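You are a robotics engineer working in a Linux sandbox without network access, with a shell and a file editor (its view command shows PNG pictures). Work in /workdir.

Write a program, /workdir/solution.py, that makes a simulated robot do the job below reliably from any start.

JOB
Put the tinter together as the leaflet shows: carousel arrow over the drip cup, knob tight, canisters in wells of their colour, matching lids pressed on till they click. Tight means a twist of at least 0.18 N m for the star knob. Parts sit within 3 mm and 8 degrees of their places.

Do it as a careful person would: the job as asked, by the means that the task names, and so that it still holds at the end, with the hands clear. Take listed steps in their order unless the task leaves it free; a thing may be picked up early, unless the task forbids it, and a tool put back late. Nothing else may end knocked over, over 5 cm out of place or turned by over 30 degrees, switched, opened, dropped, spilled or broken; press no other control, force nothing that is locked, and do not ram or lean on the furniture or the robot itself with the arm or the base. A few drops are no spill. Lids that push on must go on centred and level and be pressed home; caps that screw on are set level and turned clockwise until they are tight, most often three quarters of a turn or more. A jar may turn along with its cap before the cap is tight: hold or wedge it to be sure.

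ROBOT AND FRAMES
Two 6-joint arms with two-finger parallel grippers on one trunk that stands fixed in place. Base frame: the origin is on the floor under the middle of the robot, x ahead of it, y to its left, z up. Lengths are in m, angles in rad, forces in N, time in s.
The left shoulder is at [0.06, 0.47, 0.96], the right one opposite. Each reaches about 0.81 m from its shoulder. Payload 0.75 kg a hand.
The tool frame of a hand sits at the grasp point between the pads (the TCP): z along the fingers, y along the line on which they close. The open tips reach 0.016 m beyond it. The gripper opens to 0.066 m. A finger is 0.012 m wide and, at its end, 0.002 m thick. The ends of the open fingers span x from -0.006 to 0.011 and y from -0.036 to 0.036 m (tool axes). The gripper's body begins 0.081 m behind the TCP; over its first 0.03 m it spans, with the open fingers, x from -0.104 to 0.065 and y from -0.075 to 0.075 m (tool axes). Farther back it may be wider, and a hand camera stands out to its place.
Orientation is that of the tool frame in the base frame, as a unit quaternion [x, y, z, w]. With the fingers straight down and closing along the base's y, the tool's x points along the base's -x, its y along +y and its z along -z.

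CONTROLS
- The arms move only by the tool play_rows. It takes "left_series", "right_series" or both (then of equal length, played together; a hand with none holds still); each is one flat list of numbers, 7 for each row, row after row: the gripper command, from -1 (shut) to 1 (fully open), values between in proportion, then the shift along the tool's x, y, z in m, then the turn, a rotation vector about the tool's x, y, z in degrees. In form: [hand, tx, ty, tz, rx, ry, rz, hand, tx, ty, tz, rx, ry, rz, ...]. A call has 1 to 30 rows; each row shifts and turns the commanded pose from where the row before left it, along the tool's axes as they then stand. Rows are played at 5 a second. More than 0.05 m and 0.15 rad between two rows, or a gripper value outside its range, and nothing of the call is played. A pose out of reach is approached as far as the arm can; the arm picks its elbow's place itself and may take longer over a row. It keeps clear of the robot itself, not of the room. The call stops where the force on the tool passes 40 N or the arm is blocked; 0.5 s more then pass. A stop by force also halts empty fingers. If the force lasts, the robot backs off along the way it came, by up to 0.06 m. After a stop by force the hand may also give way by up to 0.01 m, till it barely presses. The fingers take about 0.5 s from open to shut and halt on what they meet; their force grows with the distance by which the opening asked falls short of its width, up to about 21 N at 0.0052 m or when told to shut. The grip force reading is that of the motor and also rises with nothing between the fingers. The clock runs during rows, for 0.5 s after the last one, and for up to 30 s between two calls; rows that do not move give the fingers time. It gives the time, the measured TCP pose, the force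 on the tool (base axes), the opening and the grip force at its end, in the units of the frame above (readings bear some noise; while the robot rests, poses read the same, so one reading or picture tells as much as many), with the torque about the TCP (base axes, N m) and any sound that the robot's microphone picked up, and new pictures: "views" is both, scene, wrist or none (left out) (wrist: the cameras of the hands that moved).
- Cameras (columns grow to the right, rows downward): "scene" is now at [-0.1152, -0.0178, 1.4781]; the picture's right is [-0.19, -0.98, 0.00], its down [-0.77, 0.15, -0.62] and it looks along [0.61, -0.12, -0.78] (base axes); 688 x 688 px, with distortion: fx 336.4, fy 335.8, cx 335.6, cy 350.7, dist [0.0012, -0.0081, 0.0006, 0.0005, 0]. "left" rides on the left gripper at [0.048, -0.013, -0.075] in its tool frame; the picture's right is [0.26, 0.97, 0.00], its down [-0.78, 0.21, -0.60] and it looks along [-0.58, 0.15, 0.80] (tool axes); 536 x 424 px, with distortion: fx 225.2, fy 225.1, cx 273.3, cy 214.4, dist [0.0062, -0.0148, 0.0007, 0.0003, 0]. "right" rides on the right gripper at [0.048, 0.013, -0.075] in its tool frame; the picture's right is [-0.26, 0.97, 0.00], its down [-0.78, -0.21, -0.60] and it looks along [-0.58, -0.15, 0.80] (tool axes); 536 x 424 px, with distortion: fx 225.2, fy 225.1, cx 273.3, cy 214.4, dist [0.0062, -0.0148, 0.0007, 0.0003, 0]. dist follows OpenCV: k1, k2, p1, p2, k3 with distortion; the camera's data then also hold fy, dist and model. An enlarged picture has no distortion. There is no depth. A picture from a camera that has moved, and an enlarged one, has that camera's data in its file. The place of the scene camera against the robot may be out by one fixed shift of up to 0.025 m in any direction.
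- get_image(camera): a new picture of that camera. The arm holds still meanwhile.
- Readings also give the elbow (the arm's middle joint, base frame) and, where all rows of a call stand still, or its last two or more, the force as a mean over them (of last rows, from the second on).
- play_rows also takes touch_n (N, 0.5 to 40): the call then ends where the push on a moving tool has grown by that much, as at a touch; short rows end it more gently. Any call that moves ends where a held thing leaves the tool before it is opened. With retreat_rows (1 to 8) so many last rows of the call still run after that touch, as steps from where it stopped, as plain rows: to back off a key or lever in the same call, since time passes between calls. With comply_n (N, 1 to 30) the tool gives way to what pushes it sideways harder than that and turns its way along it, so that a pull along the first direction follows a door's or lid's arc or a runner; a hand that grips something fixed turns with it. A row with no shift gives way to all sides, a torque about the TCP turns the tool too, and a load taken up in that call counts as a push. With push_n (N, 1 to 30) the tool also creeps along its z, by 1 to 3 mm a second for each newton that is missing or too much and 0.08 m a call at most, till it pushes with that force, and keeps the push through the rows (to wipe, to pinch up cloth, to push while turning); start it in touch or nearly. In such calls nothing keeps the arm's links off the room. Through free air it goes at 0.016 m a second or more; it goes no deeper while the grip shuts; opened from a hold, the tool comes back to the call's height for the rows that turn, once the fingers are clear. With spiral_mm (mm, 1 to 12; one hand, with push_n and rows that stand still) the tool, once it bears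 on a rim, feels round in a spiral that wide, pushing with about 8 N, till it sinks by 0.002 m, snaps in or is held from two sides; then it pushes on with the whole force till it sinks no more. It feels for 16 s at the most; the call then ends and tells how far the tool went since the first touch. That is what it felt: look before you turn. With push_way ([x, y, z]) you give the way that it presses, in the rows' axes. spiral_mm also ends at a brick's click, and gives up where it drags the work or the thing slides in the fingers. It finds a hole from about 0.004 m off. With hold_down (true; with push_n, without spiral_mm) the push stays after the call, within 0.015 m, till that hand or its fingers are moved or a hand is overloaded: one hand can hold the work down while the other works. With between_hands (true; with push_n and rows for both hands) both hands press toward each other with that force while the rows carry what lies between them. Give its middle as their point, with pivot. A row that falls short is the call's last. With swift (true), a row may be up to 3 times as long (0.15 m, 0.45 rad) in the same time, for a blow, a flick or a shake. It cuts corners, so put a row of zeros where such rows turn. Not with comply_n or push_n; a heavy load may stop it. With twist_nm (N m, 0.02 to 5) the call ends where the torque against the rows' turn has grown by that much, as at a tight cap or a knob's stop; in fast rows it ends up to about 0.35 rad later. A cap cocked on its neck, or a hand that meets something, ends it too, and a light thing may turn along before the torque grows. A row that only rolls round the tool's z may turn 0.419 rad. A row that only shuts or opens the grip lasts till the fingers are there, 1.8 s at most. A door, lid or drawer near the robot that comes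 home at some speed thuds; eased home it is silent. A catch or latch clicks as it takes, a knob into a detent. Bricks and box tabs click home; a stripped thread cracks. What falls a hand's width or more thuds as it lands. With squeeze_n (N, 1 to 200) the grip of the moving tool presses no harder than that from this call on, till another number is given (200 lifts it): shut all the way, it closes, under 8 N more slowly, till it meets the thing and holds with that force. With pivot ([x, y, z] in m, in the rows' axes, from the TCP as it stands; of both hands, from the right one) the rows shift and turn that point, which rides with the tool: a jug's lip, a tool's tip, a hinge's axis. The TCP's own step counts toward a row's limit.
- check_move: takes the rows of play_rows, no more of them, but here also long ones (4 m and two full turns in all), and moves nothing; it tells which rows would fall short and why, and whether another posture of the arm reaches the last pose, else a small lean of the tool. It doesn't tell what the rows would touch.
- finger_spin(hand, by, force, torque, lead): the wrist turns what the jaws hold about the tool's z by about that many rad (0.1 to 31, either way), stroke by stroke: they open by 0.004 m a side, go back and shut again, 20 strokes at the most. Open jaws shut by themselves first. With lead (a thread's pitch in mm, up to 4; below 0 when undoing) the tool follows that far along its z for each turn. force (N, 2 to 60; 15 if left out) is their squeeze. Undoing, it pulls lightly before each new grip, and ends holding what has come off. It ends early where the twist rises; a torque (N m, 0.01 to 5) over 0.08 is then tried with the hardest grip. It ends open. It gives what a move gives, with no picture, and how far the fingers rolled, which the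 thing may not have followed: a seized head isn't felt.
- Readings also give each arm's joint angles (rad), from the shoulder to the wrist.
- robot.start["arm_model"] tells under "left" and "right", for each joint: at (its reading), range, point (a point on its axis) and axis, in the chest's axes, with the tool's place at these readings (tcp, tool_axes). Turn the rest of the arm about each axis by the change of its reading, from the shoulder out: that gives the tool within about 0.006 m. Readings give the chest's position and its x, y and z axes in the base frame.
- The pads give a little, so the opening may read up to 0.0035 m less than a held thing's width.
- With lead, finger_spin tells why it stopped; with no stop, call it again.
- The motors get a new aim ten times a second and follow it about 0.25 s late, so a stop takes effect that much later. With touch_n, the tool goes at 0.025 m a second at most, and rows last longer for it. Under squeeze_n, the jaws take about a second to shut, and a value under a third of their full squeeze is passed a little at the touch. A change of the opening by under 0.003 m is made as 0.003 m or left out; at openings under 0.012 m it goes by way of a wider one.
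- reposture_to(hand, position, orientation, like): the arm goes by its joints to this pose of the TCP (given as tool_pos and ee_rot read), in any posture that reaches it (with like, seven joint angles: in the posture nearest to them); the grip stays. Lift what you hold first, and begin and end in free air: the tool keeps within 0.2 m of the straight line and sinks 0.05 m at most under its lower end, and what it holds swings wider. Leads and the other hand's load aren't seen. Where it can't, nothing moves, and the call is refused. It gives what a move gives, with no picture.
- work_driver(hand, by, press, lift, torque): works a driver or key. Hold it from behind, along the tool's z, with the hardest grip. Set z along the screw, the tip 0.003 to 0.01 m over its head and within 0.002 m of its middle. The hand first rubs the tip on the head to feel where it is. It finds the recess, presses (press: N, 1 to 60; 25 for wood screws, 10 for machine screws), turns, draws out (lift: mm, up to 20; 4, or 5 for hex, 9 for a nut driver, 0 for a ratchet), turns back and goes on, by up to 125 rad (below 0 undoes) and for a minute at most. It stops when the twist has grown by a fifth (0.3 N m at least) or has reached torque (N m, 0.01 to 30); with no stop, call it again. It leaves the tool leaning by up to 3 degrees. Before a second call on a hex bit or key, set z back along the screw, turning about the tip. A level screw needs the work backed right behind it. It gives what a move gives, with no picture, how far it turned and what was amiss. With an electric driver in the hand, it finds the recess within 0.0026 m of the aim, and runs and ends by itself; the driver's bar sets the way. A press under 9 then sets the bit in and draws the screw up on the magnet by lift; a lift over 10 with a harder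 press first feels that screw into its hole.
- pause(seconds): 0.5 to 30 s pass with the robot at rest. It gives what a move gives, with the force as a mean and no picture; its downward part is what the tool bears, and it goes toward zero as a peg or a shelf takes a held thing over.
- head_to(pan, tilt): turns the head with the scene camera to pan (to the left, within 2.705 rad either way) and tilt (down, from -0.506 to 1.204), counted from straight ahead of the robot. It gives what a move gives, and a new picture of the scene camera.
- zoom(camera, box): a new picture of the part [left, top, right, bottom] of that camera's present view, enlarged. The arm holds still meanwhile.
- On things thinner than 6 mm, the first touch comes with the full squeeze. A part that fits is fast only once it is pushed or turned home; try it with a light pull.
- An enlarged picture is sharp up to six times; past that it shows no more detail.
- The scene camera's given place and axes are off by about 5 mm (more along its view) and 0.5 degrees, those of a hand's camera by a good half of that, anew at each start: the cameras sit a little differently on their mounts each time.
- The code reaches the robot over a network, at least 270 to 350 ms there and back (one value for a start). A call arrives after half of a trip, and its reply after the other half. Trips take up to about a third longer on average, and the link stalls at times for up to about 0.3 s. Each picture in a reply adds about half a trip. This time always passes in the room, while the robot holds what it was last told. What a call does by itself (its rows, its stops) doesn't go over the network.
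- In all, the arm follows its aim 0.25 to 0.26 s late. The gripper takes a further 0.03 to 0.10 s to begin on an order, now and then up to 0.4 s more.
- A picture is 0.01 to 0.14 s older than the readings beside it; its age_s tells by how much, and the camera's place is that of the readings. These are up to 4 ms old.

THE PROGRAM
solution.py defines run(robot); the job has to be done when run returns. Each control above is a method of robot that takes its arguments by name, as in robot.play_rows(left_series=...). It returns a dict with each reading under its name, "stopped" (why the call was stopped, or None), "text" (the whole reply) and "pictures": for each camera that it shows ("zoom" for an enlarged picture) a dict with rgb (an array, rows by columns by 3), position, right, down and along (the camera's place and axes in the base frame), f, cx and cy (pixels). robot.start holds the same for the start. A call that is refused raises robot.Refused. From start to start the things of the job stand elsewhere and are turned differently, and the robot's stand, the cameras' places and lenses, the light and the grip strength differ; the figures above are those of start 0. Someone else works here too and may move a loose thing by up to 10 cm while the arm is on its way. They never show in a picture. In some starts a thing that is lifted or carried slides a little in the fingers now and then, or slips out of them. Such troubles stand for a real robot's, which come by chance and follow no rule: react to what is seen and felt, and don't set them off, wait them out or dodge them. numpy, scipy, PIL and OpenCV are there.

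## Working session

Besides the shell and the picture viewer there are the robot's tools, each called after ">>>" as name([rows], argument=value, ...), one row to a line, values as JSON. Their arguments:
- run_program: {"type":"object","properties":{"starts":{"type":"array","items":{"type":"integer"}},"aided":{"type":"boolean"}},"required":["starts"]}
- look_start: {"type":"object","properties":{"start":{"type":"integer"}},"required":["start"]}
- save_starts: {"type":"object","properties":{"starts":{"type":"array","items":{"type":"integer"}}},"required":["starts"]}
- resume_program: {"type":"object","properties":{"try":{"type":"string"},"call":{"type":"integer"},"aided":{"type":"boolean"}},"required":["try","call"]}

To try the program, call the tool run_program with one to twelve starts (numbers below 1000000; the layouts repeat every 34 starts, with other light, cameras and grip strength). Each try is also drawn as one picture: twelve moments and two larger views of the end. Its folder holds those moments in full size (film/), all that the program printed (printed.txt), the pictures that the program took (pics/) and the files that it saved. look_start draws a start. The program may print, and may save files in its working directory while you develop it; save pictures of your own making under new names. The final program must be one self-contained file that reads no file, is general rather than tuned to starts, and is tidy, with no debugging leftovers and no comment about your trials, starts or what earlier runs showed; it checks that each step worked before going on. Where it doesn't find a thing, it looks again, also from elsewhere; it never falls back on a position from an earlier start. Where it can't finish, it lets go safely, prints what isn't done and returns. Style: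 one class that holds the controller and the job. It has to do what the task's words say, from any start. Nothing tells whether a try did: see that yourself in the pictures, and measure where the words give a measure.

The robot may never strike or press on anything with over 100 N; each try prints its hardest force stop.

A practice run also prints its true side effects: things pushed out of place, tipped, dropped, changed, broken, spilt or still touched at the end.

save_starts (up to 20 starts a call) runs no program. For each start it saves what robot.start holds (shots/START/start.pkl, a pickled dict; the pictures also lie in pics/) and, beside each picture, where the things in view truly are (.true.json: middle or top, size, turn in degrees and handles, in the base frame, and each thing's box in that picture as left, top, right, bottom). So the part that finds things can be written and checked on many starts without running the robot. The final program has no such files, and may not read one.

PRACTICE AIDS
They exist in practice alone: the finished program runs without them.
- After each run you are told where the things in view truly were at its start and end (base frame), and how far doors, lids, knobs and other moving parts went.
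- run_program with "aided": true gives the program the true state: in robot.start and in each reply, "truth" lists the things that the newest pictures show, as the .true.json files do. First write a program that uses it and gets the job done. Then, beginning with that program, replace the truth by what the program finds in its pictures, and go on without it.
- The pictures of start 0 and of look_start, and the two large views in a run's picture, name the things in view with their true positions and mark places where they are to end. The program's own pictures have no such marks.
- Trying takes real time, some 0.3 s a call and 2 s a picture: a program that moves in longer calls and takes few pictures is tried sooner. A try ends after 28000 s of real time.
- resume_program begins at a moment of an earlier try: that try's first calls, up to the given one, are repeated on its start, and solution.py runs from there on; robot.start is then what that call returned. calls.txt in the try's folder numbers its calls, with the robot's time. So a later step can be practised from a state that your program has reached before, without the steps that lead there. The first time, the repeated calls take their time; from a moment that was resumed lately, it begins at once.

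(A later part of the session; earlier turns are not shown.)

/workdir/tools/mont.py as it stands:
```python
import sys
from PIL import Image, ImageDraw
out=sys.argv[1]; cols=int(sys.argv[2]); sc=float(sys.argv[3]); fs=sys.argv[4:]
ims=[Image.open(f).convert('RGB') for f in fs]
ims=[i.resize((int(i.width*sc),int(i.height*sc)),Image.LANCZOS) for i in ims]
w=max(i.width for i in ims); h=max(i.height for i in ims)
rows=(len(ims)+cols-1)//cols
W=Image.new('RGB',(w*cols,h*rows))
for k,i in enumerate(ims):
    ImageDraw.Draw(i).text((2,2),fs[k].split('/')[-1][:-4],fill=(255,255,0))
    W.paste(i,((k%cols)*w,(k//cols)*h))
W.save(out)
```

>>> run_program(starts=[0])

```text
start 0: the program ran to its end; ended at 58 s after 56 calls; force stops 0; side effects: none; picture: runs/004_start0/film.png
truly, at the start (base frame, m): drip cup middle [0.387, 0.303, 0.756], turned -68.0 degrees; tinter carousel middle [0.503, 0.118, 0.757], turned -101.0 degrees; brass spacer middle [0.486, 0.356, 0.744], turned -81.0 degrees; red tint canister middle [0.318, -0.406, 0.777], turned -16.0 degrees; tint stirrer middle [0.621, -0.195, 0.794], turned 35.0 degrees; pump plunger middle [0.73, -0.292, 0.799], turned -73.0 degrees; yellow tint canister middle [0.337, -0.219, 0.777], turned -9.0 degrees; tint stirrer middle [0.631, -0.331, 0.794], turned -8.0 degrees; pump plunger middle [0.745, -0.339, 0.799], turned -73.0 degrees; blue tint canister middle [0.374, -0.495, 0.777], turned 27.0 degrees; tint stirrer middle [0.637, -0.399, 0.794], turned 5.0 degrees; pump plunger middle [0.76, -0.387, 0.799], turned -73.0 degrees; green tint canister middle [0.319, -0.299, 0.777], turned 23.0 degrees; tint stirrer middle [0.593, -0.462, 0.794], turned -10.0 degrees; pump plunger middle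 [0.774, -0.435, 0.799], turned -73.0 degrees; star knob middle [0.617, 0.303, 0.754], turned -74.0 degrees
truly, at the end (base frame, m): drip cup middle [0.387, 0.303, 0.756], turned -68.0 degrees; tinter carousel middle [0.503, 0.118, 0.757], turned -101.0 degrees; brass spacer middle [0.486, 0.356, 0.744], turned -81.0 degrees; red tint canister middle [0.318, -0.406, 0.777], turned -16.0 degrees; tint stirrer middle [0.621, -0.195, 0.794], turned 35.0 degrees; pump plunger middle [0.73, -0.292, 0.799], turned -73.0 degrees; yellow tint canister middle [0.337, -0.219, 0.777], turned -9.0 degrees; tint stirrer middle [0.631, -0.331, 0.794], turned -8.0 degrees; pump plunger middle [0.745, -0.339, 0.799], turned -73.0 degrees; blue tint canister middle [0.374, -0.495, 0.777], turned 27.0 degrees; tint stirrer middle [0.637, -0.399, 0.794], turned 5.0 degrees; pump plunger middle [0.76, -0.387, 0.799], turned -73.0 degrees; green tint canister middle [0.319, -0.299, 0.777], turned 23.0 degrees; tint stirrer middle [0.593, -0.462, 0.794], turned -10.0 degrees; pump plunger middle [0.774, -0.435, 0.799], turned -73.0 degrees; star knob middle [0.617, 0.303, 0.754], turned -74.0 degrees
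 0.938] [-0.169, 0.954, 0.044, 0.244] [-2.1, -0.7, 0.6] [0.442, 0.353, 0.0, 1.587, -0.065, 0.705, 0.127] None real 1.12
ax2 1 44.7 [0.5476, -0.2487, 0.9371] [-0.169, 0.954, 0.044, 0.244] [-2.1, -0.4, 0.9] [0.442, 0.354, 0.0, 1.587, -0.065, 0.703, 0.127] None real 0.67
ax2 1 45.8 [0.5473, -0.2489, 0.9351] [-0.169, 0.954, 0.044, 0.242] [-2.9, -1.2, -0.5] [0.442, 0.358, 0.0, 1.587, -0.065, 0.702, 0.127] None real 0.73
ax2 1 46.9 [0.5479, -0.2486, 0.9345] [-0.169, 0.954, 0.044, 0.243] [-2.2, -0.3, 1.0] [0.442, 0.36, 0.0, 1.587, -0.065, 0.7, 0.127] None real 0.67
ax2 1 47.9 [0.5482, -0.2489, 0.9334] [-0.169, 0.954, 0.044, 0.242] [-2.6, -0.6, 0.9] [0.442, 0.363, 0.0, 1.585, -0.065, 0.7, 0.127] None real 0.65
ax2 -1 48.9 [0.5483, -0.2489, 0.9334] [-0.169, 0.954, 0.044, 0.242] [-1.7, -0.4, 0.5] [0.442, 0.363, 0.0, 1.585, -0.065, 0.7, 0.127] None real 1.11
ax2 -1 50.0 [0.5482, -0.249, 0.9334] [-0.169, 0.954, 0.044, 0.242] [-3.0, -0.5, -1.2] [0.44, 0.363, 0.0, 1.585, -0.065, 0.7, 0.127] None real 0.66
ax2 -1 51.0 [0.5483, -0.2491, 0.9334] [-0.169, 0.954, 0.044, 0.242] [-0.7, 0.1, -0.2] [0.44, 0.363, 0.0, 1.585, -0.065, 0.7, 0.127] None real 0.72
ax2 -1 52.1 [0.5479, -0.2494, 0.9331] [-0.169, 0.955, 0.043, 0.241] [-0.9, -0.9, -0.2] [0.44, 0.363, 0.0, 1.585, -0.065, 0.703, 0.127] None real 0.70
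ax2 -1 53.2 [0.5477, -0.2495, 0.9333] [-0.169, 0.955, 0.043, 0.24] [0.0, 0.4, -0.5] [0.44, 0.363, 0.0, 1.585, -0.065, 0.705, 0.127] None real 0.76
ax2 -1 54.2 [0.5476, -0.2496, 0.9333] [-0.169, 0.955, 0.043, 0.24] [1.0, 0.6, -0.7] [0.44, 0.363, 0.0, 1.583, -0.065, 0.707, 0.127] None real 1.37
ax2 -1 55.3 [0.5474, -0.2498, 0.9333] [-0.17, 0.955, 0.043, 0.239] [1.1, 1.5, -1.1] [0.44, 0.363, 0.0, 1.585, -0.065, 0.707, 0.127] None real 0.70
ax2 -1 56.4 [0.5474, -0.2499, 0.9333] [-0.169, 0.955, 0.043, 0.239] [2.2, 0.2, 0.1] [0.44, 0.361, 0.0, 1.585, -0.065, 0.709, 0.127] None real 0.70
1.1374893188476562
0.9104201793670654 (421, 536, 3)
1.538776159286499
{'stopped': None, 'text': 'right hand would fall short: row 1 (row 1: joint 2 at its end (1 is at the shoulder); short by 0.024 m and 0.0 rad; no clear posture reaches the last pose from here; it does with the tool turned by [0.087, -0.244, 0.0] rad about the base axes)', 'right hand would fall short': 'row 1 (row 1: joint 2 at its end (1 is at the shoulder); short by 0.024 m and 0.0 rad; no clear posture reaches the last pose from here; it does with the tool turned by [0.087, -0.244, 0.0] rad about the base axes)', 'pictures': {}}
```

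```bash
cd /workdir; cat $(ls -d runs/* | tail -1)/printed.txt
```

```text
/workdir/runs/004_start0 True 2 3.13.15 (main, Aug  5 2026, 12:25:43) [GCC 15.3.0]
rep 2.6 [0.549, -0.2511, 0.9446] [-0.17, 0.953, 0.044, 0.247] [-0.3, 0.1, 1.4] [0.436, 0.344, 0.0, 1.576, -0.063, 0.717, 0.12] None real 1.89
[-0.1677  0.9513  0.0449  0.2549]
dict_keys(['stopped', 'text', 'time_s', 'left_tool_pos', 'left_ee_rot', 'left_contact_force', 'left_wrist_torque', 'left_gripper_width', 'left_grasp_force', 'left_joint angles', 'left_elbow', 'right_tool_pos', 'right_ee_rot', 'right_contact_force', 'right_wrist_torque', 'right_gripper_width', 'right_grasp_force', 'right_joint angles', 'right_elbow', 'chest position', 'chest axes', 'head pan, tilt', 'pictures'])
zero 3.6 [0.549, -0.2512, 0.9443] [-0.169, 0.953, 0.044, 0.247] [0.2, 0.2, 1.7] [0.436, 0.344, 0.0, 1.576, -0.063, 0.717, 0.12] None real 0.68
zero 4.7 [0.5486, -0.2512, 0.9441] [-0.169, 0.953, 0.044, 0.247] [-0.1, 0.5, 2.0] [0.436, 0.346, 0.0, 1.578, -0.063, 0.717, 0.12] None real 0.65
zero 5.8 [0.5485, -0.2512, 0.9438] [-0.169, 0.953, 0.044, 0.246] [-0.2, 0.4, 1.6] [0.436, 0.346, 0.0, 1.578, -0.063, 0.717, 0.12] None real 0.62
time_s: 5.8
left_tool_pos: [0.2855, 0.045, 1.0447]
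left_ee_rot: [0.003, 1.0, 0.01, -0.005]
left_contact_force: [-0.1, 0.1, 0.1]
left_mean force: [-0.09, 0.88, -0.33]
left_wrist_torque: [-0.05, -0.01, -0.02]
left_gripper_width: 0.0661
left_grasp_force: 0.1
left_joint angles: [1.082, 0.468, 0.0, 0.956, 0.0, 1.738, 1.077]
left_elbow: [0.1481, 0.3031, 1.2011]
right_tool_pos: [0.5485, -0.2512, 0.9438]
right_ee_rot: [-0.169, 0.953, 0.044, 0.246]
right_contact_force: [-0.2, 0.4, 1.6]
right_mean force: [0.17, -0.01, 1.23]
right_wrist_torque: [-0.02, 0.07, 0.05]
right_gripper_width: 0.0661
right_grasp_force: 0.0
right_joint angles: [0.436, 0.346, 0.0, 1.578, -0.063, 0.717, 0.12]
right_elbow: [0.2031, -0.403, 1.222]
right joints allow a turn about the tool's z of: [2.793, -3.142]
chest position: [0.0002, -0.0001, 0.9599]
chest axes: [[1.0, 0.0, 0.0], [0.0, 1.0, 0.0], [0.0, 0.0, 1.0]]
head pan, tilt: [-0.19, 0.895]
ax0 1 6.8 [0.5476, -0.2515, 0.9418] [-0.169, 0.954, 0.044, 0.245] [1.6, 0.5, 1.2] [0.436, 0.346, 0.0, 1.585, -0.063, 0.714, 0.12] None real 1.43
ax0 1 7.9 [0.5474, -0.2515, 0.9415] [-0.169, 0.954, 0.044, 0.245] [0.7, 0.7, 1.2] [0.436, 0.346, 0.0, 1.585, -0.063, 0.712, 0.12] None real 0.61
ax0 1 8.9 [0.5463, -0.2521, 0.939] [-0.169, 0.954, 0.044, 0.243] [1.4, 1.4, 1.0] [0.436, 0.346, 0.0, 1.592, -0.063, 0.707, 0.122] None real 0.60
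ax0 1 9.9 [0.5451, -0.2526, 0.937] [-0.169, 0.955, 0.043, 0.242] [2.5, 0.9, 0.8] [0.436, 0.346, 0.0, 1.599, -0.063, 0.703, 0.122] None real 0.60
ax0 1 11.0 [0.5444, -0.2527, 0.9356] [-0.169, 0.955, 0.043, 0.241] [2.9, 1.2, -0.6] [0.436, 0.346, 0.0, 1.602, -0.063, 0.702, 0.122] None real 0.65
ax0 1 12.0 [0.5438, -0.2533, 0.9343] [-0.169, 0.955, 0.042, 0.24] [2.9, 0.9, 1.2] [0.436, 0.346, 0.0, 1.607, -0.063, 0.7, 0.122] None real 1.16
ax0 1 13.1 [0.5434, -0.2535, 0.9332] [-0.169, 0.955, 0.043, 0.241] [3.1, 1.9, 0.3] [0.436, 0.346, 0.0, 1.613, -0.065, 0.693, 0.124] None real 0.71
ax0 1 14.1 [0.5425, -0.2541, 0.9314] [-0.169, 0.955, 0.043, 0.24] [3.3, 1.0, 0.7] [0.436, 0.346, 0.0, 1.618, -0.066, 0.689, 0.127] None real 0.67
ax0 -1 15.2 [0.5422, -0.2542, 0.9312] [-0.168, 0.955, 0.042, 0.239] [1.7, 1.1, -0.3] [0.436, 0.344, 0.0, 1.62, -0.066, 0.691, 0.127] None real 0.61
ax0 -1 16.2 [0.5421, -0.2542, 0.9313] [-0.168, 0.955, 0.042, 0.239] [0.3, 0.8, -1.0] [0.436, 0.344, 0.0, 1.62, -0.066, 0.691, 0.127] None real 0.58
ax0 -1 17.3 [0.5415, -0.2545, 0.9312] [-0.168, 0.956, 0.042, 0.237] [-0.6, -0.2, -1.0] [0.436, 0.344, 0.0, 1.618, -0.065, 0.695, 0.127] None real 1.15
ax0 -1 18.3 [0.5416, -0.2545, 0.9317] [-0.168, 0.956, 0.042, 0.237] [-2.6, -1.9, -0.5] [0.436, 0.344, 0.0, 1.616, -0.065, 0.698, 0.127] None real 0.66
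ax0 -1 19.4 [0.5429, -0.2537, 0.9342] [-0.169, 0.956, 0.042, 0.238] [-2.7, -0.9, -1.2] [0.436, 0.344, 0.0, 1.609, -0.065, 0.703, 0.127] None real 0.71
ax0 -1 20.4 [0.5441, -0.2531, 0.9359] [-0.168, 0.955, 0.043, 0.24] [-2.9, -1.5, -0.3] [0.436, 0.344, 0.0, 1.604, -0.063, 0.705, 0.127] None real 0.65
ax0 -1 21.5 [0.545, -0.2526, 0.9375] [-0.168, 0.955, 0.043, 0.241] [-3.3, -2.2, -1.2] [0.436, 0.344, 0.0, 1.599, -0.063, 0.707, 0.127] None real 0.65
ax0 -1 22.6 [0.5453, -0.2524, 0.9383] [-0.168, 0.955, 0.043, 0.242] [-3.5, -2.0, -0.3] [0.436, 0.344, 0.0, 1.595, -0.063, 0.709, 0.127] None real 1.20
ax1 1 23.6 [0.5456, -0.2524, 0.9388] [-0.168, 0.955, 0.043, 0.242] [-3.0, -1.8, -0.1] [0.436, 0.346, 0.0, 1.593, -0.065, 0.71, 0.127] None real 0.64
ax1 1 24.6 [0.546, -0.2523, 0.9389] [-0.168, 0.955, 0.043, 0.242] [-2.7, -2.2, -0.3] [0.436, 0.346, 0.0, 1.593, -0.065, 0.71, 0.127] None real 0.62
ax1 1 25.7 [0.5461, -0.2521, 0.9386] [-0.167, 0.955, 0.043, 0.243] [-3.4, -2.0, -0.8] [0.438, 0.346, 0.0, 1.592, -0.066, 0.71, 0.129] None real 0.61
ax1 1 26.8 [0.5457, -0.251, 0.9389] [-0.167, 0.955, 0.043, 0.243] [-2.4, -1.2, -0.7] [0.44, 0.346, 0.0, 1.592, -0.068, 0.71, 0.133] None real 0.74
ax1 1 27.8 [0.5453, -0.25, 0.939] [-0.167, 0.955, 0.043, 0.243] [-2.4, -1.7, 0.2] [0.443, 0.346, 0.0, 1.592, -0.07, 0.71, 0.136] None real 1.27
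ax1 1 28.8 [0.5451, -0.2492, 0.9391] [-0.168, 0.955, 0.042, 0.243] [-2.1, -1.5, -1.0] [0.445, 0.346, 0.0, 1.59, -0.072, 0.712, 0.138] None real 0.59
ax1 1 29.9 [0.5445, -0.2482, 0.9391] [-0.167, 0.955, 0.042, 0.243] [-4.0, -1.8, -1.0] [0.449, 0.347, 0.0, 1.59, -0.075, 0.712, 0.143] None real 0.73
ax1 1 31.1 [0.5441, -0.2469, 0.9393] [-0.168, 0.955, 0.042, 0.243] [-2.3, -1.5, 0.8] [0.45, 0.347, 0.0, 1.59, -0.077, 0.712, 0.147] None real 0.73
ax1 -1 32.1 [0.5439, -0.2469, 0.9392] [-0.168, 0.955, 0.042, 0.243] [-2.0, -1.7, -0.7] [0.45, 0.347, 0.0, 1.588, -0.077, 0.714, 0.147] None real 0.56
ax1 -1 33.2 [0.544, -0.2467, 0.9393] [-0.168, 0.955, 0.042, 0.243] [-2.7, -1.6, 0.4] [0.45, 0.347, 0.0, 1.588, -0.075, 0.714, 0.147] None real 1.17
ax1 -1 34.2 [0.544, -0.2464, 0.9394] [-0.168, 0.954, 0.043, 0.242] [-1.0, 0.2, -0.2] [0.45, 0.347, 0.0, 1.588, -0.073, 0.714, 0.145] None real 0.64
ax1 -1 35.3 [0.5442, -0.2464, 0.9393] [-0.168, 0.954, 0.043, 0.242] [-2.0, -0.7, 0.0] [0.45, 0.347, 0.0, 1.588, -0.073, 0.712, 0.145] None real 0.54
ax1 -1 36.3 [0.5441, -0.2462, 0.9393] [-0.169, 0.954, 0.043, 0.242] [-1.8, -0.9, 0.8] [0.45, 0.347, 0.0, 1.588, -0.072, 0.712, 0.14] None real 0.60
ax1 -1 37.4 [0.5446, -0.2472, 0.9393] [-0.17, 0.954, 0.044, 0.242] [-1.4, -0.7, 0.1] [0.449, 0.347, 0.0, 1.587, -0.068, 0.712, 0.134] None real 0.55
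ax1 -1 38.4 [0.5448, -0.2477, 0.9393] [-0.169, 0.954, 0.044, 0.242] [-1.1, -0.5, 0.5] [0.447, 0.347, 0.0, 1.587, -0.066, 0.712, 0.134] None real 1.27
ax1 -1 39.5 [0.5458, -0.2491, 0.9393] [-0.169, 0.954, 0.044, 0.242] [-1.2, 0.2, 0.5] [0.443, 0.347, 0.0, 1.587, -0.065, 0.712, 0.129] None real 0.68
ax2 1 40.6 [0.5463, -0.249, 0.9396] [-0.169, 0.954, 0.044, 0.244] [-1.0, -0.5, -0.2] [0.442, 0.347, 0.0, 1.587, -0.065, 0.71, 0.127] None real 0.66
ax2 1 41.6 [0.5466, -0.249, 0.9397] [-0.169, 0.954, 0.044, 0.245] [-1.5, 0.0, 1.5] [0.442, 0.347, 0.0, 1.587, -0.065, 0.709, 0.127] None real 0.64
ax2 1 42.6 [0.5468, -0.2489, 0.9387] [-0.169, 0.954, 0.044, 0.244] [-0.9, -1.6, 0.6] [0.442, 0.351, 0.0, 1.587, -0.065, 0.707, 0.127] None real 0.59
ax2 1 43.7 [0.5472, -0.2491, 0.938] [-0.169, 0.954, 0.044, 0.244] [-2.1, -0.7, 0.6] [0.442, 0.353, 0.0, 1.587, -0.065, 0.705, 0.127] None real 1.12
ax2 1 44.7 [0.5476, -0.2487, 0.9371] [-0.169, 0.954, 0.044, 0.244] [-2.1, -0.4, 0.9] [0.442, 0.354, 0.0, 1.587, -0.065, 0.703, 0.127] None real 0.67
ax2 1 45.8 [0.5473, -0.2489, 0.9351] [-0.169, 0.954, 0.044, 0.242] [-2.9, -1.2, -0.5] [0.442, 0.358, 0.0, 1.587, -0.065, 0.702, 0.127] None real 0.73
ax2 1 46.9 [0.5479, -0.2486, 0.9345] [-0.169, 0.954, 0.044, 0.243] [-2.2, -0.3, 1.0] [0.442, 0.36, 0.0, 1.587, -0.065, 0.7, 0.127] None real 0.67
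ax2 1 47.9 [0.5482, -0.2489, 0.9334] [-0.169, 0.954, 0.044, 0.242] [-2.6, -0.6, 0.9] [0.442, 0.363, 0.0, 1.585, -0.065, 0.7, 0.127] None real 0.65
ax2 -1 48.9 [0.5483, -0.2489, 0.9334] [-0.169, 0.954, 0.044, 0.242] [-1.7, -0.4, 0.5] [0.442, 0.363, 0.0, 1.585, -0.065, 0.7, 0.127] None real 1.11
ax2 -1 50.0 [0.5482, -0.249, 0.9334] [-0.169, 0.954, 0.044, 0.242] [-3.0, -0.5, -1.2] [0.44, 0.363, 0.0, 1.585, -0.065, 0.7, 0.127] None real 0.66
ax2 -1 51.0 [0.5483, -0.2491, 0.9334] [-0.169, 0.954, 0.044, 0.242] [-0.7, 0.1, -0.2] [0.44, 0.363, 0.0, 1.585, -0.065, 0.7, 0.127] None real 0.72
ax2 -1 52.1 [0.5479, -0.2494, 0.9331] [-0.169, 0.955, 0.043, 0.241] [-0.9, -0.9, -0.2] [0.44, 0.363, 0.0, 1.585, -0.065, 0.703, 0.127] None real 0.70
ax2 -1 53.2 [0.5477, -0.2495, 0.9333] [-0.169, 0.955, 0.043, 0.24] [0.0, 0.4, -0.5] [0.44, 0.363, 0.0, 1.585, -0.065, 0.705, 0.127] None real 0.76
ax2 -1 54.2 [0.5476, -0.2496, 0.9333] [-0.169, 0.955, 0.043, 0.24] [1.0, 0.6, -0.7] [0.44, 0.363, 0.0, 1.583, -0.065, 0.707, 0.127] None real 1.37
ax2 -1 55.3 [0.5474, -0.2498, 0.9333] [-0.17, 0.955, 0.043, 0.239] [1.1, 1.5, -1.1] [0.44, 0.363, 0.0, 1.585, -0.065, 0.707, 0.127] None real 0.70
ax2 -1 56.4 [0.5474, -0.2499, 0.9333] [-0.169, 0.955, 0.043, 0.239] [2.2, 0.2, 0.1] [0.44, 0.361, 0.0, 1.585, -0.065, 0.709, 0.127] None real 0.70
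1.1374893188476562
0.9104201793670654 (421, 536, 3)
1.538776159286499
{'stopped': None, 'text': 'right hand would fall short: row 1 (row 1: joint 2 at its end (1 is at the shoulder); short by 0.024 m and 0.0 rad; no clear posture reaches the last pose from here; it does with the tool turned by [0.087, -0.244, 0.0] rad about the base axes)', 'right hand would fall short': 'row 1 (row 1: joint 2 at its end (1 is at the shoulder); short by 0.024 m and 0.0 rad; no clear posture reaches the last pose from here; it does with the tool turned by [0.087, -0.244, 0.0] rad about the base axes)', 'pictures': {}}
```

```bash
cd /workdir
cat > solution.py <<'EOF'
import numpy as np, json, os, sys, time, pickle
from scipy.spatial.transform import Rotation as Rot
np.set_printoptions(precision=4,suppress=True,linewidth=200)
def ori(head,lean):
    # camera above the tool when lean>0
    return Rot.from_euler('z',head+180,degrees=True)*Rot.from_euler('y',180+lean,degrees=True)
LOG=[]
def run(robot):
    def keep(tag,r):
        LOG.append((tag,{k:(v if k!='pictures' else {c:{a:b for a,b in p.items() if a!='rgb'} for c,p in v.items()}) for k,v in r.items()}))
        pickle.dump(LOG,open('log.pkl','wb'))
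        return r
    def go(hand,p,h,l):
        try:
            r=keep(('go',hand,p,h,l),robot.reposture_to(hand=hand,position=list(p),orientation=list(ori(h,l).as_quat())))
            print(len(LOG),hand,p,h,l,r[hand+'_tool_pos'],r[hand+'_joint angles'],r[hand+'_contact_force'],r['stopped'])
            return True
        except robot.Refused as e:
            print('refused',hand,p,h,l,e); return False
    def px(P):
        c=robot.start['pictures']['scene']; d=np.array(P)-c['position']
        return c['f']*(d@c['right'])/(d@c['along'])+c['cx'], c['f']*(d@c['down'])/(d@c['along'])+c['cy']
    def zoom(P,w):
        u,v=px(P); keep('z',robot.zoom(camera='scene',box=[u-w/2,v-w/2,u+w/2,v+w/2]))
    go('left',[0.3,0.62,1.1],180,0)
    go('right',[0.3,-0.65,1.1],180,0)
    keep('s',robot.get_image(camera='scene'))
    for P in ([0.5,0,0.78],[0.55,0.24,0.75],[0.38,-0.15,0.77],[0.42,-0.3,0.77],[0.6,-0.25,0.78],[0.72,-0.3,0.8],[0.48,0.43,0.75]):
        zoom(P,110)
    for h,l,p in ((90,0,[0.35,-0.1,0.98]),(180,0,[0.35,-0.1,0.98]),(0,0,[0.35,-0.1,0.98]),(90,-90,[0.35,0.05,1.1]),(90,90,[0.35,0.05,1.1])):
        if go('right',p,h,l):
            R=ori(h,l).as_matrix(); zoom(np.array(p)-0.09*R[:,2],220)
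    for p,h,l in (([0.53,0,0.9],45,35),([0.53,0,0.9],10,45),([0.53,0,0.9],80,45),([0.46,0,0.86],45,20),([0.53,0,0.9],225,-40),([0.46,-0.05,0.88],225,-30),
                  ([0.40,-0.17,0.87],40,30),([0.40,-0.3,0.87],40,30),([0.52,-0.25,0.85],30,35),([0.6,-0.25,0.9],20,35),([0.72,-0.3,0.91],15,55)):
        if go('right',p,h,l): keep('w',robot.get_image(camera='right'))
    go('right',[0.3,-0.65,1.1],180,0)
    for p,h,l in (([0.55,0.24,0.84],-25,30),([0.52,0.2,0.82],-50,35),([0.47,0.4,0.82],-10,25),([0.6,0.43,0.82],0,25),([0.53,0,0.9],-45,35),([0.53,0.05,0.95],-60,35)):
        if go('left',p,h,l): keep('w',robot.get_image(camera='left'))
EOF
```

```text
(no output)
```

>>> run_program(starts=[6,14], aided=true)

```text
start 6: the program ran to its end; ended at 88 s after 52 calls; force stops 0; side effects: none; picture: runs/005_start6/film.png
truly, at the start (base frame, m): drip cup middle [0.384, 0.401, 0.756], turned -87.0 degrees; tinter carousel middle [0.514, 0.229, 0.757], turned -99.0 degrees; brass spacer middle [0.483, 0.394, 0.744], turned -111.0 degrees; red tint canister middle [0.335, -0.243, 0.777], turned 6.0 degrees; tint stirrer middle [0.604, -0.14, 0.794], turned -36.0 degrees; pump plunger middle [0.721, -0.228, 0.799], turned -103.0 degrees; yellow tint canister middle [0.358, -0.086, 0.777], turned -8.0 degrees; tint stirrer middle [0.605, -0.255, 0.794], turned 4.0 degrees; pump plunger middle [0.709, -0.277, 0.799], turned -103.0 degrees; blue tint canister middle [0.444, -0.335, 0.777], turned 34.0 degrees; tint stirrer middle [0.607, -0.317, 0.794], turned 3.0 degrees; pump plunger middle [0.698, -0.325, 0.799], turned -103.0 degrees; green tint canister middle [0.447, -0.176, 0.777], turned 11.0 degrees; tint stirrer middle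 [0.621, -0.391, 0.794], turned -18.0 degrees; pump plunger middle [0.686, -0.374, 0.799], turned -103.0 degrees; star knob middle [0.635, 0.445, 0.754], turned -92.0 degrees
truly, at the end (base frame, m): drip cup middle [0.384, 0.401, 0.756], turned -87.0 degrees; tinter carousel middle [0.514, 0.229, 0.757], turned -99.0 degrees; brass spacer middle [0.483, 0.394, 0.744], turned -111.0 degrees; red tint canister middle [0.335, -0.243, 0.777], turned 6.0 degrees; tint stirrer middle [0.604, -0.14, 0.794], turned -36.0 degrees; pump plunger middle [0.721, -0.228, 0.799], turned -103.0 degrees; yellow tint canister middle [0.358, -0.086, 0.777], turned -8.0 degrees; tint stirrer middle [0.605, -0.255, 0.794], turned 4.0 degrees; pump plunger middle [0.709, -0.277, 0.799], turned -103.0 degrees; blue tint canister middle [0.444, -0.335, 0.777], turned 34.0 degrees; tint stirrer middle [0.607, -0.317, 0.794], turned 3.0 degrees; pump plunger middle [0.698, -0.325, 0.799], turned -103.0 degrees; green tint canister middle [0.447, -0.176, 0.777], turned 11.0 degrees; tint stirrer middle [0.621, -0.391, 0.794], turned -18.0 degrees; pump plunger middle [0.686, -0.374, 0.799], turned -103.0 degrees; star knob middle [0.635, 0.445, 0.754], turned -92.0 degrees
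, 0.9714] [0.904, 0.412, 0.0, 1.292, 0.0, 1.464, -2.231] [-1.4, -2.1, -1.1] None
refused right [0.35, 0.05, 1.1] 90 -90 it found no way there; nothing moved
17 right [0.35, 0.05, 1.1] 90 90 [0.3497, 0.0544, 1.0786] [0.84, 0.38, 0.0, 1.646, 1.99, 0.827, 0.972] [3.8, 3.5, -1.4] None
refused right [0.53, 0, 0.9] 45 35 it found no way there; nothing moved
19 right [0.53, 0, 0.9] 10 45 [0.5296, -0.0063, 0.8858] [0.927, 0.857, 0.0, 0.991, 2.423, -0.834, 1.114] [-3.2, -5.2, 0.5] None
21 right [0.53, 0, 0.9] 80 45 [0.525, -0.0005, 0.8717] [0.644, 0.885, 0.0, 0.981, 0.717, 0.829, 2.016] [3.8, 2.2, -1.6] None
23 right [0.46, 0, 0.86] 45 20 [0.4588, -0.0058, 0.835] [0.871, 0.85, 0.0, 1.018, -0.037, 0.967, -3.026] [3.9, 5.1, -1.5] None
25 right [0.53, 0, 0.9] 225 -40 [0.5125, 0.0175, 0.8835] [0.822, 0.784, 0.0, 1.098, 0.0, 0.581, -0.007] [4.1, 6.3, 1.7] None
27 right [0.46, -0.05, 0.88] 225 -30 [0.4588, -0.0535, 0.859] [0.812, 0.597, 0.0, 1.454, -0.024, 0.607, 0.038] [3.5, 3.5, -1.5] None
29 right [0.4, -0.17, 0.87] 40 30 [0.396, -0.1703, 0.8573] [0.737, 0.257, 0.0, 2.051, -0.056, 0.344, -3.035] [2.3, 3.1, -1.4] None
31 right [0.4, -0.3, 0.87] 40 30 [0.3976, -0.2991, 0.8625] [0.386, 0.066, 0.0, 2.318, -2.606, -0.314, -0.799] [2.4, 1.5, -2.0] None
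33 right [0.52, -0.25, 0.85] 30 35 [0.5126, -0.2552, 0.8408] [0.419, 0.403, 0.0, 1.922, -2.885, -0.243, -0.335] [-2.8, -1.9, 1.4] None
35 right [0.6, -0.25, 0.9] 20 35 [0.5928, -0.2503, 0.8876] [0.4, 0.515, 0.0, 1.531, -0.049, 0.511, -3.042] [-4.3, -0.9, -0.6] None
37 right [0.72, -0.3, 0.91] 15 55 [0.7136, -0.2989, 0.8946] [0.25, 0.733, 0.0, 1.283, -3.028, -0.199, -0.124] [-5.4, -0.7, 0.5] None
39 right [0.3, -0.65, 1.1] 180 0 [0.3026, -0.6513, 1.0941] [-0.641, -0.169, 0.0, 1.648, -0.002, 1.682, -0.651] [2.1, -2.0, 1.3] None
40 left [0.55, 0.24, 0.84] -25 30 [0.5437, 0.243, 0.831] [0.449, 0.524, 0.0, 1.707, -0.072, 0.412, -3.051] [-2.9, 0.9, 0.5] None
42 left [0.52, 0.2, 0.82] -50 35 [0.5178, 0.1982, 0.816] [0.445, 0.55, 0.0, 1.772, -2.365, -0.354, -1.11] [0.4, -0.5, 0.9] None
44 left [0.47, 0.4, 0.82] -10 25 [0.4667, 0.3997, 0.8095] [0.166, 0.305, 0.0, 2.169, 0.049, 0.255, 3.065] [2.3, -0.6, -2.6] None
46 left [0.6, 0.43, 0.82] 0 25 [0.5922, 0.4281, 0.8099] [0.094, 0.59, 0.0, 1.639, 3.051, -0.501, 0.161] [-4.1, 0.8, 0.2] None
refused left [0.53, 0, 0.9] -45 35 it found no way there; nothing moved
48 left [0.53, 0.05, 0.95] -60 35 [0.5287, 0.0552, 0.9364] [0.654, 0.651, 0.0, 1.121, 0.298, 0.846, 2.613] [-3.5, 3.1, 0.5] None

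start 14: the program ran to its end; ended at 87 s after 52 calls; force stops 0; side effects: none; picture: runs/005_start14/film.png
truly, at the start (base frame, m): drip cup middle [0.438, 0.453, 0.756], turned -108.0 degrees; tinter carousel middle [0.514, 0.221, 0.757], turned -85.0 degrees; brass spacer middle [0.517, 0.398, 0.744], turned -99.0 degrees; red tint canister middle [0.325, -0.181, 0.777], turned 22.0 degrees; tint stirrer middle [0.604, -0.154, 0.794], turned -6.0 degrees; pump plunger middle [0.727, -0.177, 0.799], turned -86.0 degrees; yellow tint canister middle [0.322, -0.039, 0.777], turned 12.0 degrees; tint stirrer middle [0.62, -0.226, 0.794], turned -12.0 degrees; pump plunger middle [0.73, -0.227, 0.799], turned -86.0 degrees; blue tint canister middle [0.388, -0.387, 0.777], turned 16.0 degrees; tint stirrer middle [0.659, -0.307, 0.794], turned 32.0 degrees; pump plunger middle [0.733, -0.277, 0.799], turned -86.0 degrees; green tint canister middle [0.428, -0.256, 0.777], turned -31.0 degrees; tint stirrer middle [0.594, -0.352, 0.794], turned -1.0 degrees; pump plunger middle [0.737, -0.327, 0.799], turned -86.0 degrees; star knob middle [0.644, 0.415, 0.754], turned -60.0 degrees
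truly, at the end (base frame, m): drip cup middle [0.438, 0.453, 0.756], turned -108.0 degrees; tinter carousel middle [0.514, 0.221, 0.757], turned -85.0 degrees; brass spacer middle [0.517, 0.398, 0.744], turned -99.0 degrees; red tint canister middle [0.325, -0.181, 0.777], turned 22.0 degrees; tint stirrer middle [0.604, -0.154, 0.794], turned -6.0 degrees; pump plunger middle [0.727, -0.177, 0.799], turned -86.0 degrees; yellow tint canister middle [0.322, -0.039, 0.777], turned 12.0 degrees; tint stirrer middle [0.62, -0.226, 0.794], turned -12.0 degrees; pump plunger middle [0.73, -0.227, 0.799], turned -86.0 degrees; blue tint canister middle [0.388, -0.387, 0.777], turned 16.0 degrees; tint stirrer middle [0.659, -0.307, 0.794], turned 32.0 degrees; pump plunger middle [0.733, -0.277, 0.799], turned -86.0 degrees; green tint canister middle [0.428, -0.256, 0.777], turned -31.0 degrees; tint stirrer middle [0.594, -0.352, 0.794], turned -1.0 degrees; pump plunger middle [0.737, -0.327, 0.799], turned -86.0 degrees; star knob middle [0.693, 0.402, 0.754], turned -57.0 degrees
714] [0.904, 0.412, 0.0, 1.292, 0.0, 1.461, -2.227] [-0.8, -0.5, 0.6] None
refused right [0.35, 0.05, 1.1] 90 -90 it found no way there; nothing moved
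17 right [0.35, 0.05, 1.1] 90 90 [0.3489, 0.0543, 1.0779] [0.841, 0.379, 0.0, 1.648, 1.986, 0.826, 0.974] [1.8, 4.0, -0.9] None
refused right [0.53, 0, 0.9] 45 35 it found no way there; nothing moved
19 right [0.53, 0, 0.9] 10 45 [0.5299, -0.0054, 0.8865] [0.925, 0.855, 0.0, 0.99, 2.429, -0.831, 1.115] [-2.4, -2.8, -0.2] None
21 right [0.53, 0, 0.9] 80 45 [0.5255, -0.001, 0.8714] [0.641, 0.887, 0.0, 0.976, 0.719, 0.838, 2.016] [5.4, 4.5, -2.1] None
23 right [0.46, 0, 0.86] 45 20 [0.4583, -0.0061, 0.834] [0.871, 0.852, 0.0, 1.019, -0.037, 0.967, -3.028] [3.9, 5.3, -1.3] None
25 right [0.53, 0, 0.9] 225 -40 [0.5133, 0.0151, 0.8808] [0.819, 0.784, 0.0, 1.105, 0.003, 0.576, -0.016] [5.0, 9.4, 0.7] None
27 right [0.46, -0.05, 0.88] 225 -30 [0.46, -0.0544, 0.8587] [0.81, 0.597, 0.0, 1.456, -0.026, 0.606, 0.045] [2.4, 3.1, -2.0] None
29 right [0.4, -0.17, 0.87] 40 30 [0.3957, -0.1702, 0.8577] [0.737, 0.255, 0.0, 2.053, -0.056, 0.342, -3.053] [1.0, 1.0, -1.4] None
31 right [0.4, -0.3, 0.87] 40 30 [0.3971, -0.2986, 0.8617] [0.387, 0.07, 0.0, 2.318, -2.613, -0.316, -0.789] [1.6, 1.3, -1.6] None
33 right [0.52, -0.25, 0.85] 30 35 [0.514, -0.2556, 0.8411] [0.417, 0.405, 0.0, 1.915, -2.894, -0.248, -0.325] [-2.6, -0.8, 0.8] None
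35 right [0.6, -0.25, 0.9] 20 35 [0.5935, -0.2494, 0.8888] [0.401, 0.515, 0.0, 1.527, -0.052, 0.513, -3.058] [-3.6, -1.5, 0.5] None
37 right [0.72, -0.3, 0.91] 15 55 [0.7144, -0.2979, 0.8955] [0.251, 0.733, 0.0, 1.279, -3.035, -0.195, -0.112] [-5.3, -2.1, 0.1] None
39 right [0.3, -0.65, 1.1] 180 0 [0.299, -0.6479, 1.0939] [-0.635, -0.185, 0.0, 1.663, -0.007, 1.684, -0.646] [-2.8, 1.5, -2.0] None
40 left [0.55, 0.24, 0.84] -25 30 [0.543, 0.2437, 0.8298] [0.449, 0.525, 0.0, 1.707, -0.07, 0.415, -3.051] [-3.8, 1.6, 0.1] None
42 left [0.52, 0.2, 0.82] -50 35 [0.5162, 0.198, 0.8149] [0.445, 0.552, 0.0, 1.773, -2.361, -0.36, -1.114] [-0.9, 0.6, 0.5] None
44 left [0.47, 0.4, 0.82] -10 25 [0.4657, 0.3989, 0.8095] [0.166, 0.304, 0.0, 2.169, 0.059, 0.258, 3.056] [3.1, -0.4, -2.2] None
46 left [0.6, 0.43, 0.82] 0 25 [0.5927, 0.4272, 0.81] [0.096, 0.592, 0.0, 1.635, 3.053, -0.506, 0.159] [-3.8, -0.6, 1.2] None
refused left [0.53, 0, 0.9] -45 35 it found no way there; nothing moved
48 left [0.53, 0.05, 0.95] -60 35 [0.5296, 0.0554, 0.9363] [0.653, 0.649, 0.0, 1.126, 0.298, 0.838, 2.613] [-3.7, 3.0, 0.9] None
```

```bash
cd /workdir; ls runs; ls -la --time-style=full-iso runs/005*/pics/00[03]* runs/006*/pics/00[03]* | awk '{print $7,$9}'; ls runs/005*/pics/*.png | xargs -n1 basename | tr '\n' ' '
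```

```text
003_start0
004_start0
005_start14
005_start6
00:00:00.000000000 runs/005_start14/pics/000_left.json
00:00:00.000000000 runs/005_start14/pics/000_left.png
00:00:00.000000000 runs/005_start14/pics/000_right.json
00:00:00.000000000 runs/005_start14/pics/000_right.png
00:00:00.000000000 runs/005_start14/pics/000_scene.json
00:00:00.000000000 runs/005_start14/pics/000_scene.png
00:00:00.000000000 runs/005_start14/pics/003_scene.json
00:00:00.000000000 runs/005_start14/pics/003_scene.png
00:00:00.000000000 runs/005_start6/pics/000_left.json
00:00:00.000000000 runs/005_start6/pics/000_left.png
00:00:00.000000000 runs/005_start6/pics/000_right.json
00:00:00.000000000 runs/005_start6/pics/000_right.png
00:00:00.000000000 runs/005_start6/pics/000_scene.json
00:00:00.000000000 runs/005_start6/pics/000_scene.png
000_left.png 000_right.png 000_scene.png 003_scene.png 004_zoom.png 005_zoom.png 006_zoom.png 007_zoom.png 008_zoom.png 009_zoom.png 010_zoom.png 013_zoom.png 015_zoom.png 018_zoom.png 021_zoom.png 025_right.png 028_right.png 031_right.png 033_right.png 036_right.png 038_right.png 041_right.png 043_right.png 046_right.png 048_right.png 053_left.png 055_left.png 058_left.png 060_left.png 064_left.png 000_left.png 000_right.png 000_scene.png 004_scene.png 005_zoom.png 006_zoom.png 007_zoom.png 008_zoom.png 009_zoom.png 010_zoom.png 011_zoom.png 014_zoom.png 016_zoom.png 019_zoom.png 022_zoom.png 026_right.png 029_right.png 032_right.png 034_right.png 037_right.png 039_right.png 042_right.png 044_right.png 047_right.png 049_right.png 054_left.png 056_left.png 059_left.png 061_left.png 065_left.png ls: cannot access 'runs/006*/pics/00[03]*': No such file or directory
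```

```bash
cd /workdir; P=runs/005_start6/pics; python3 tools/mont.py pics/a.png 2 1 $P/014_zoom.png $P/016_zoom.png $P/019_zoom.png $P/022_zoom.png; python3 tools/mont.py pics/b.png 4 0.9 $(ls $P/0[2-9]*_right.png $P/0[2-9]*_left.png | sort)
```

```text
(no output)
```

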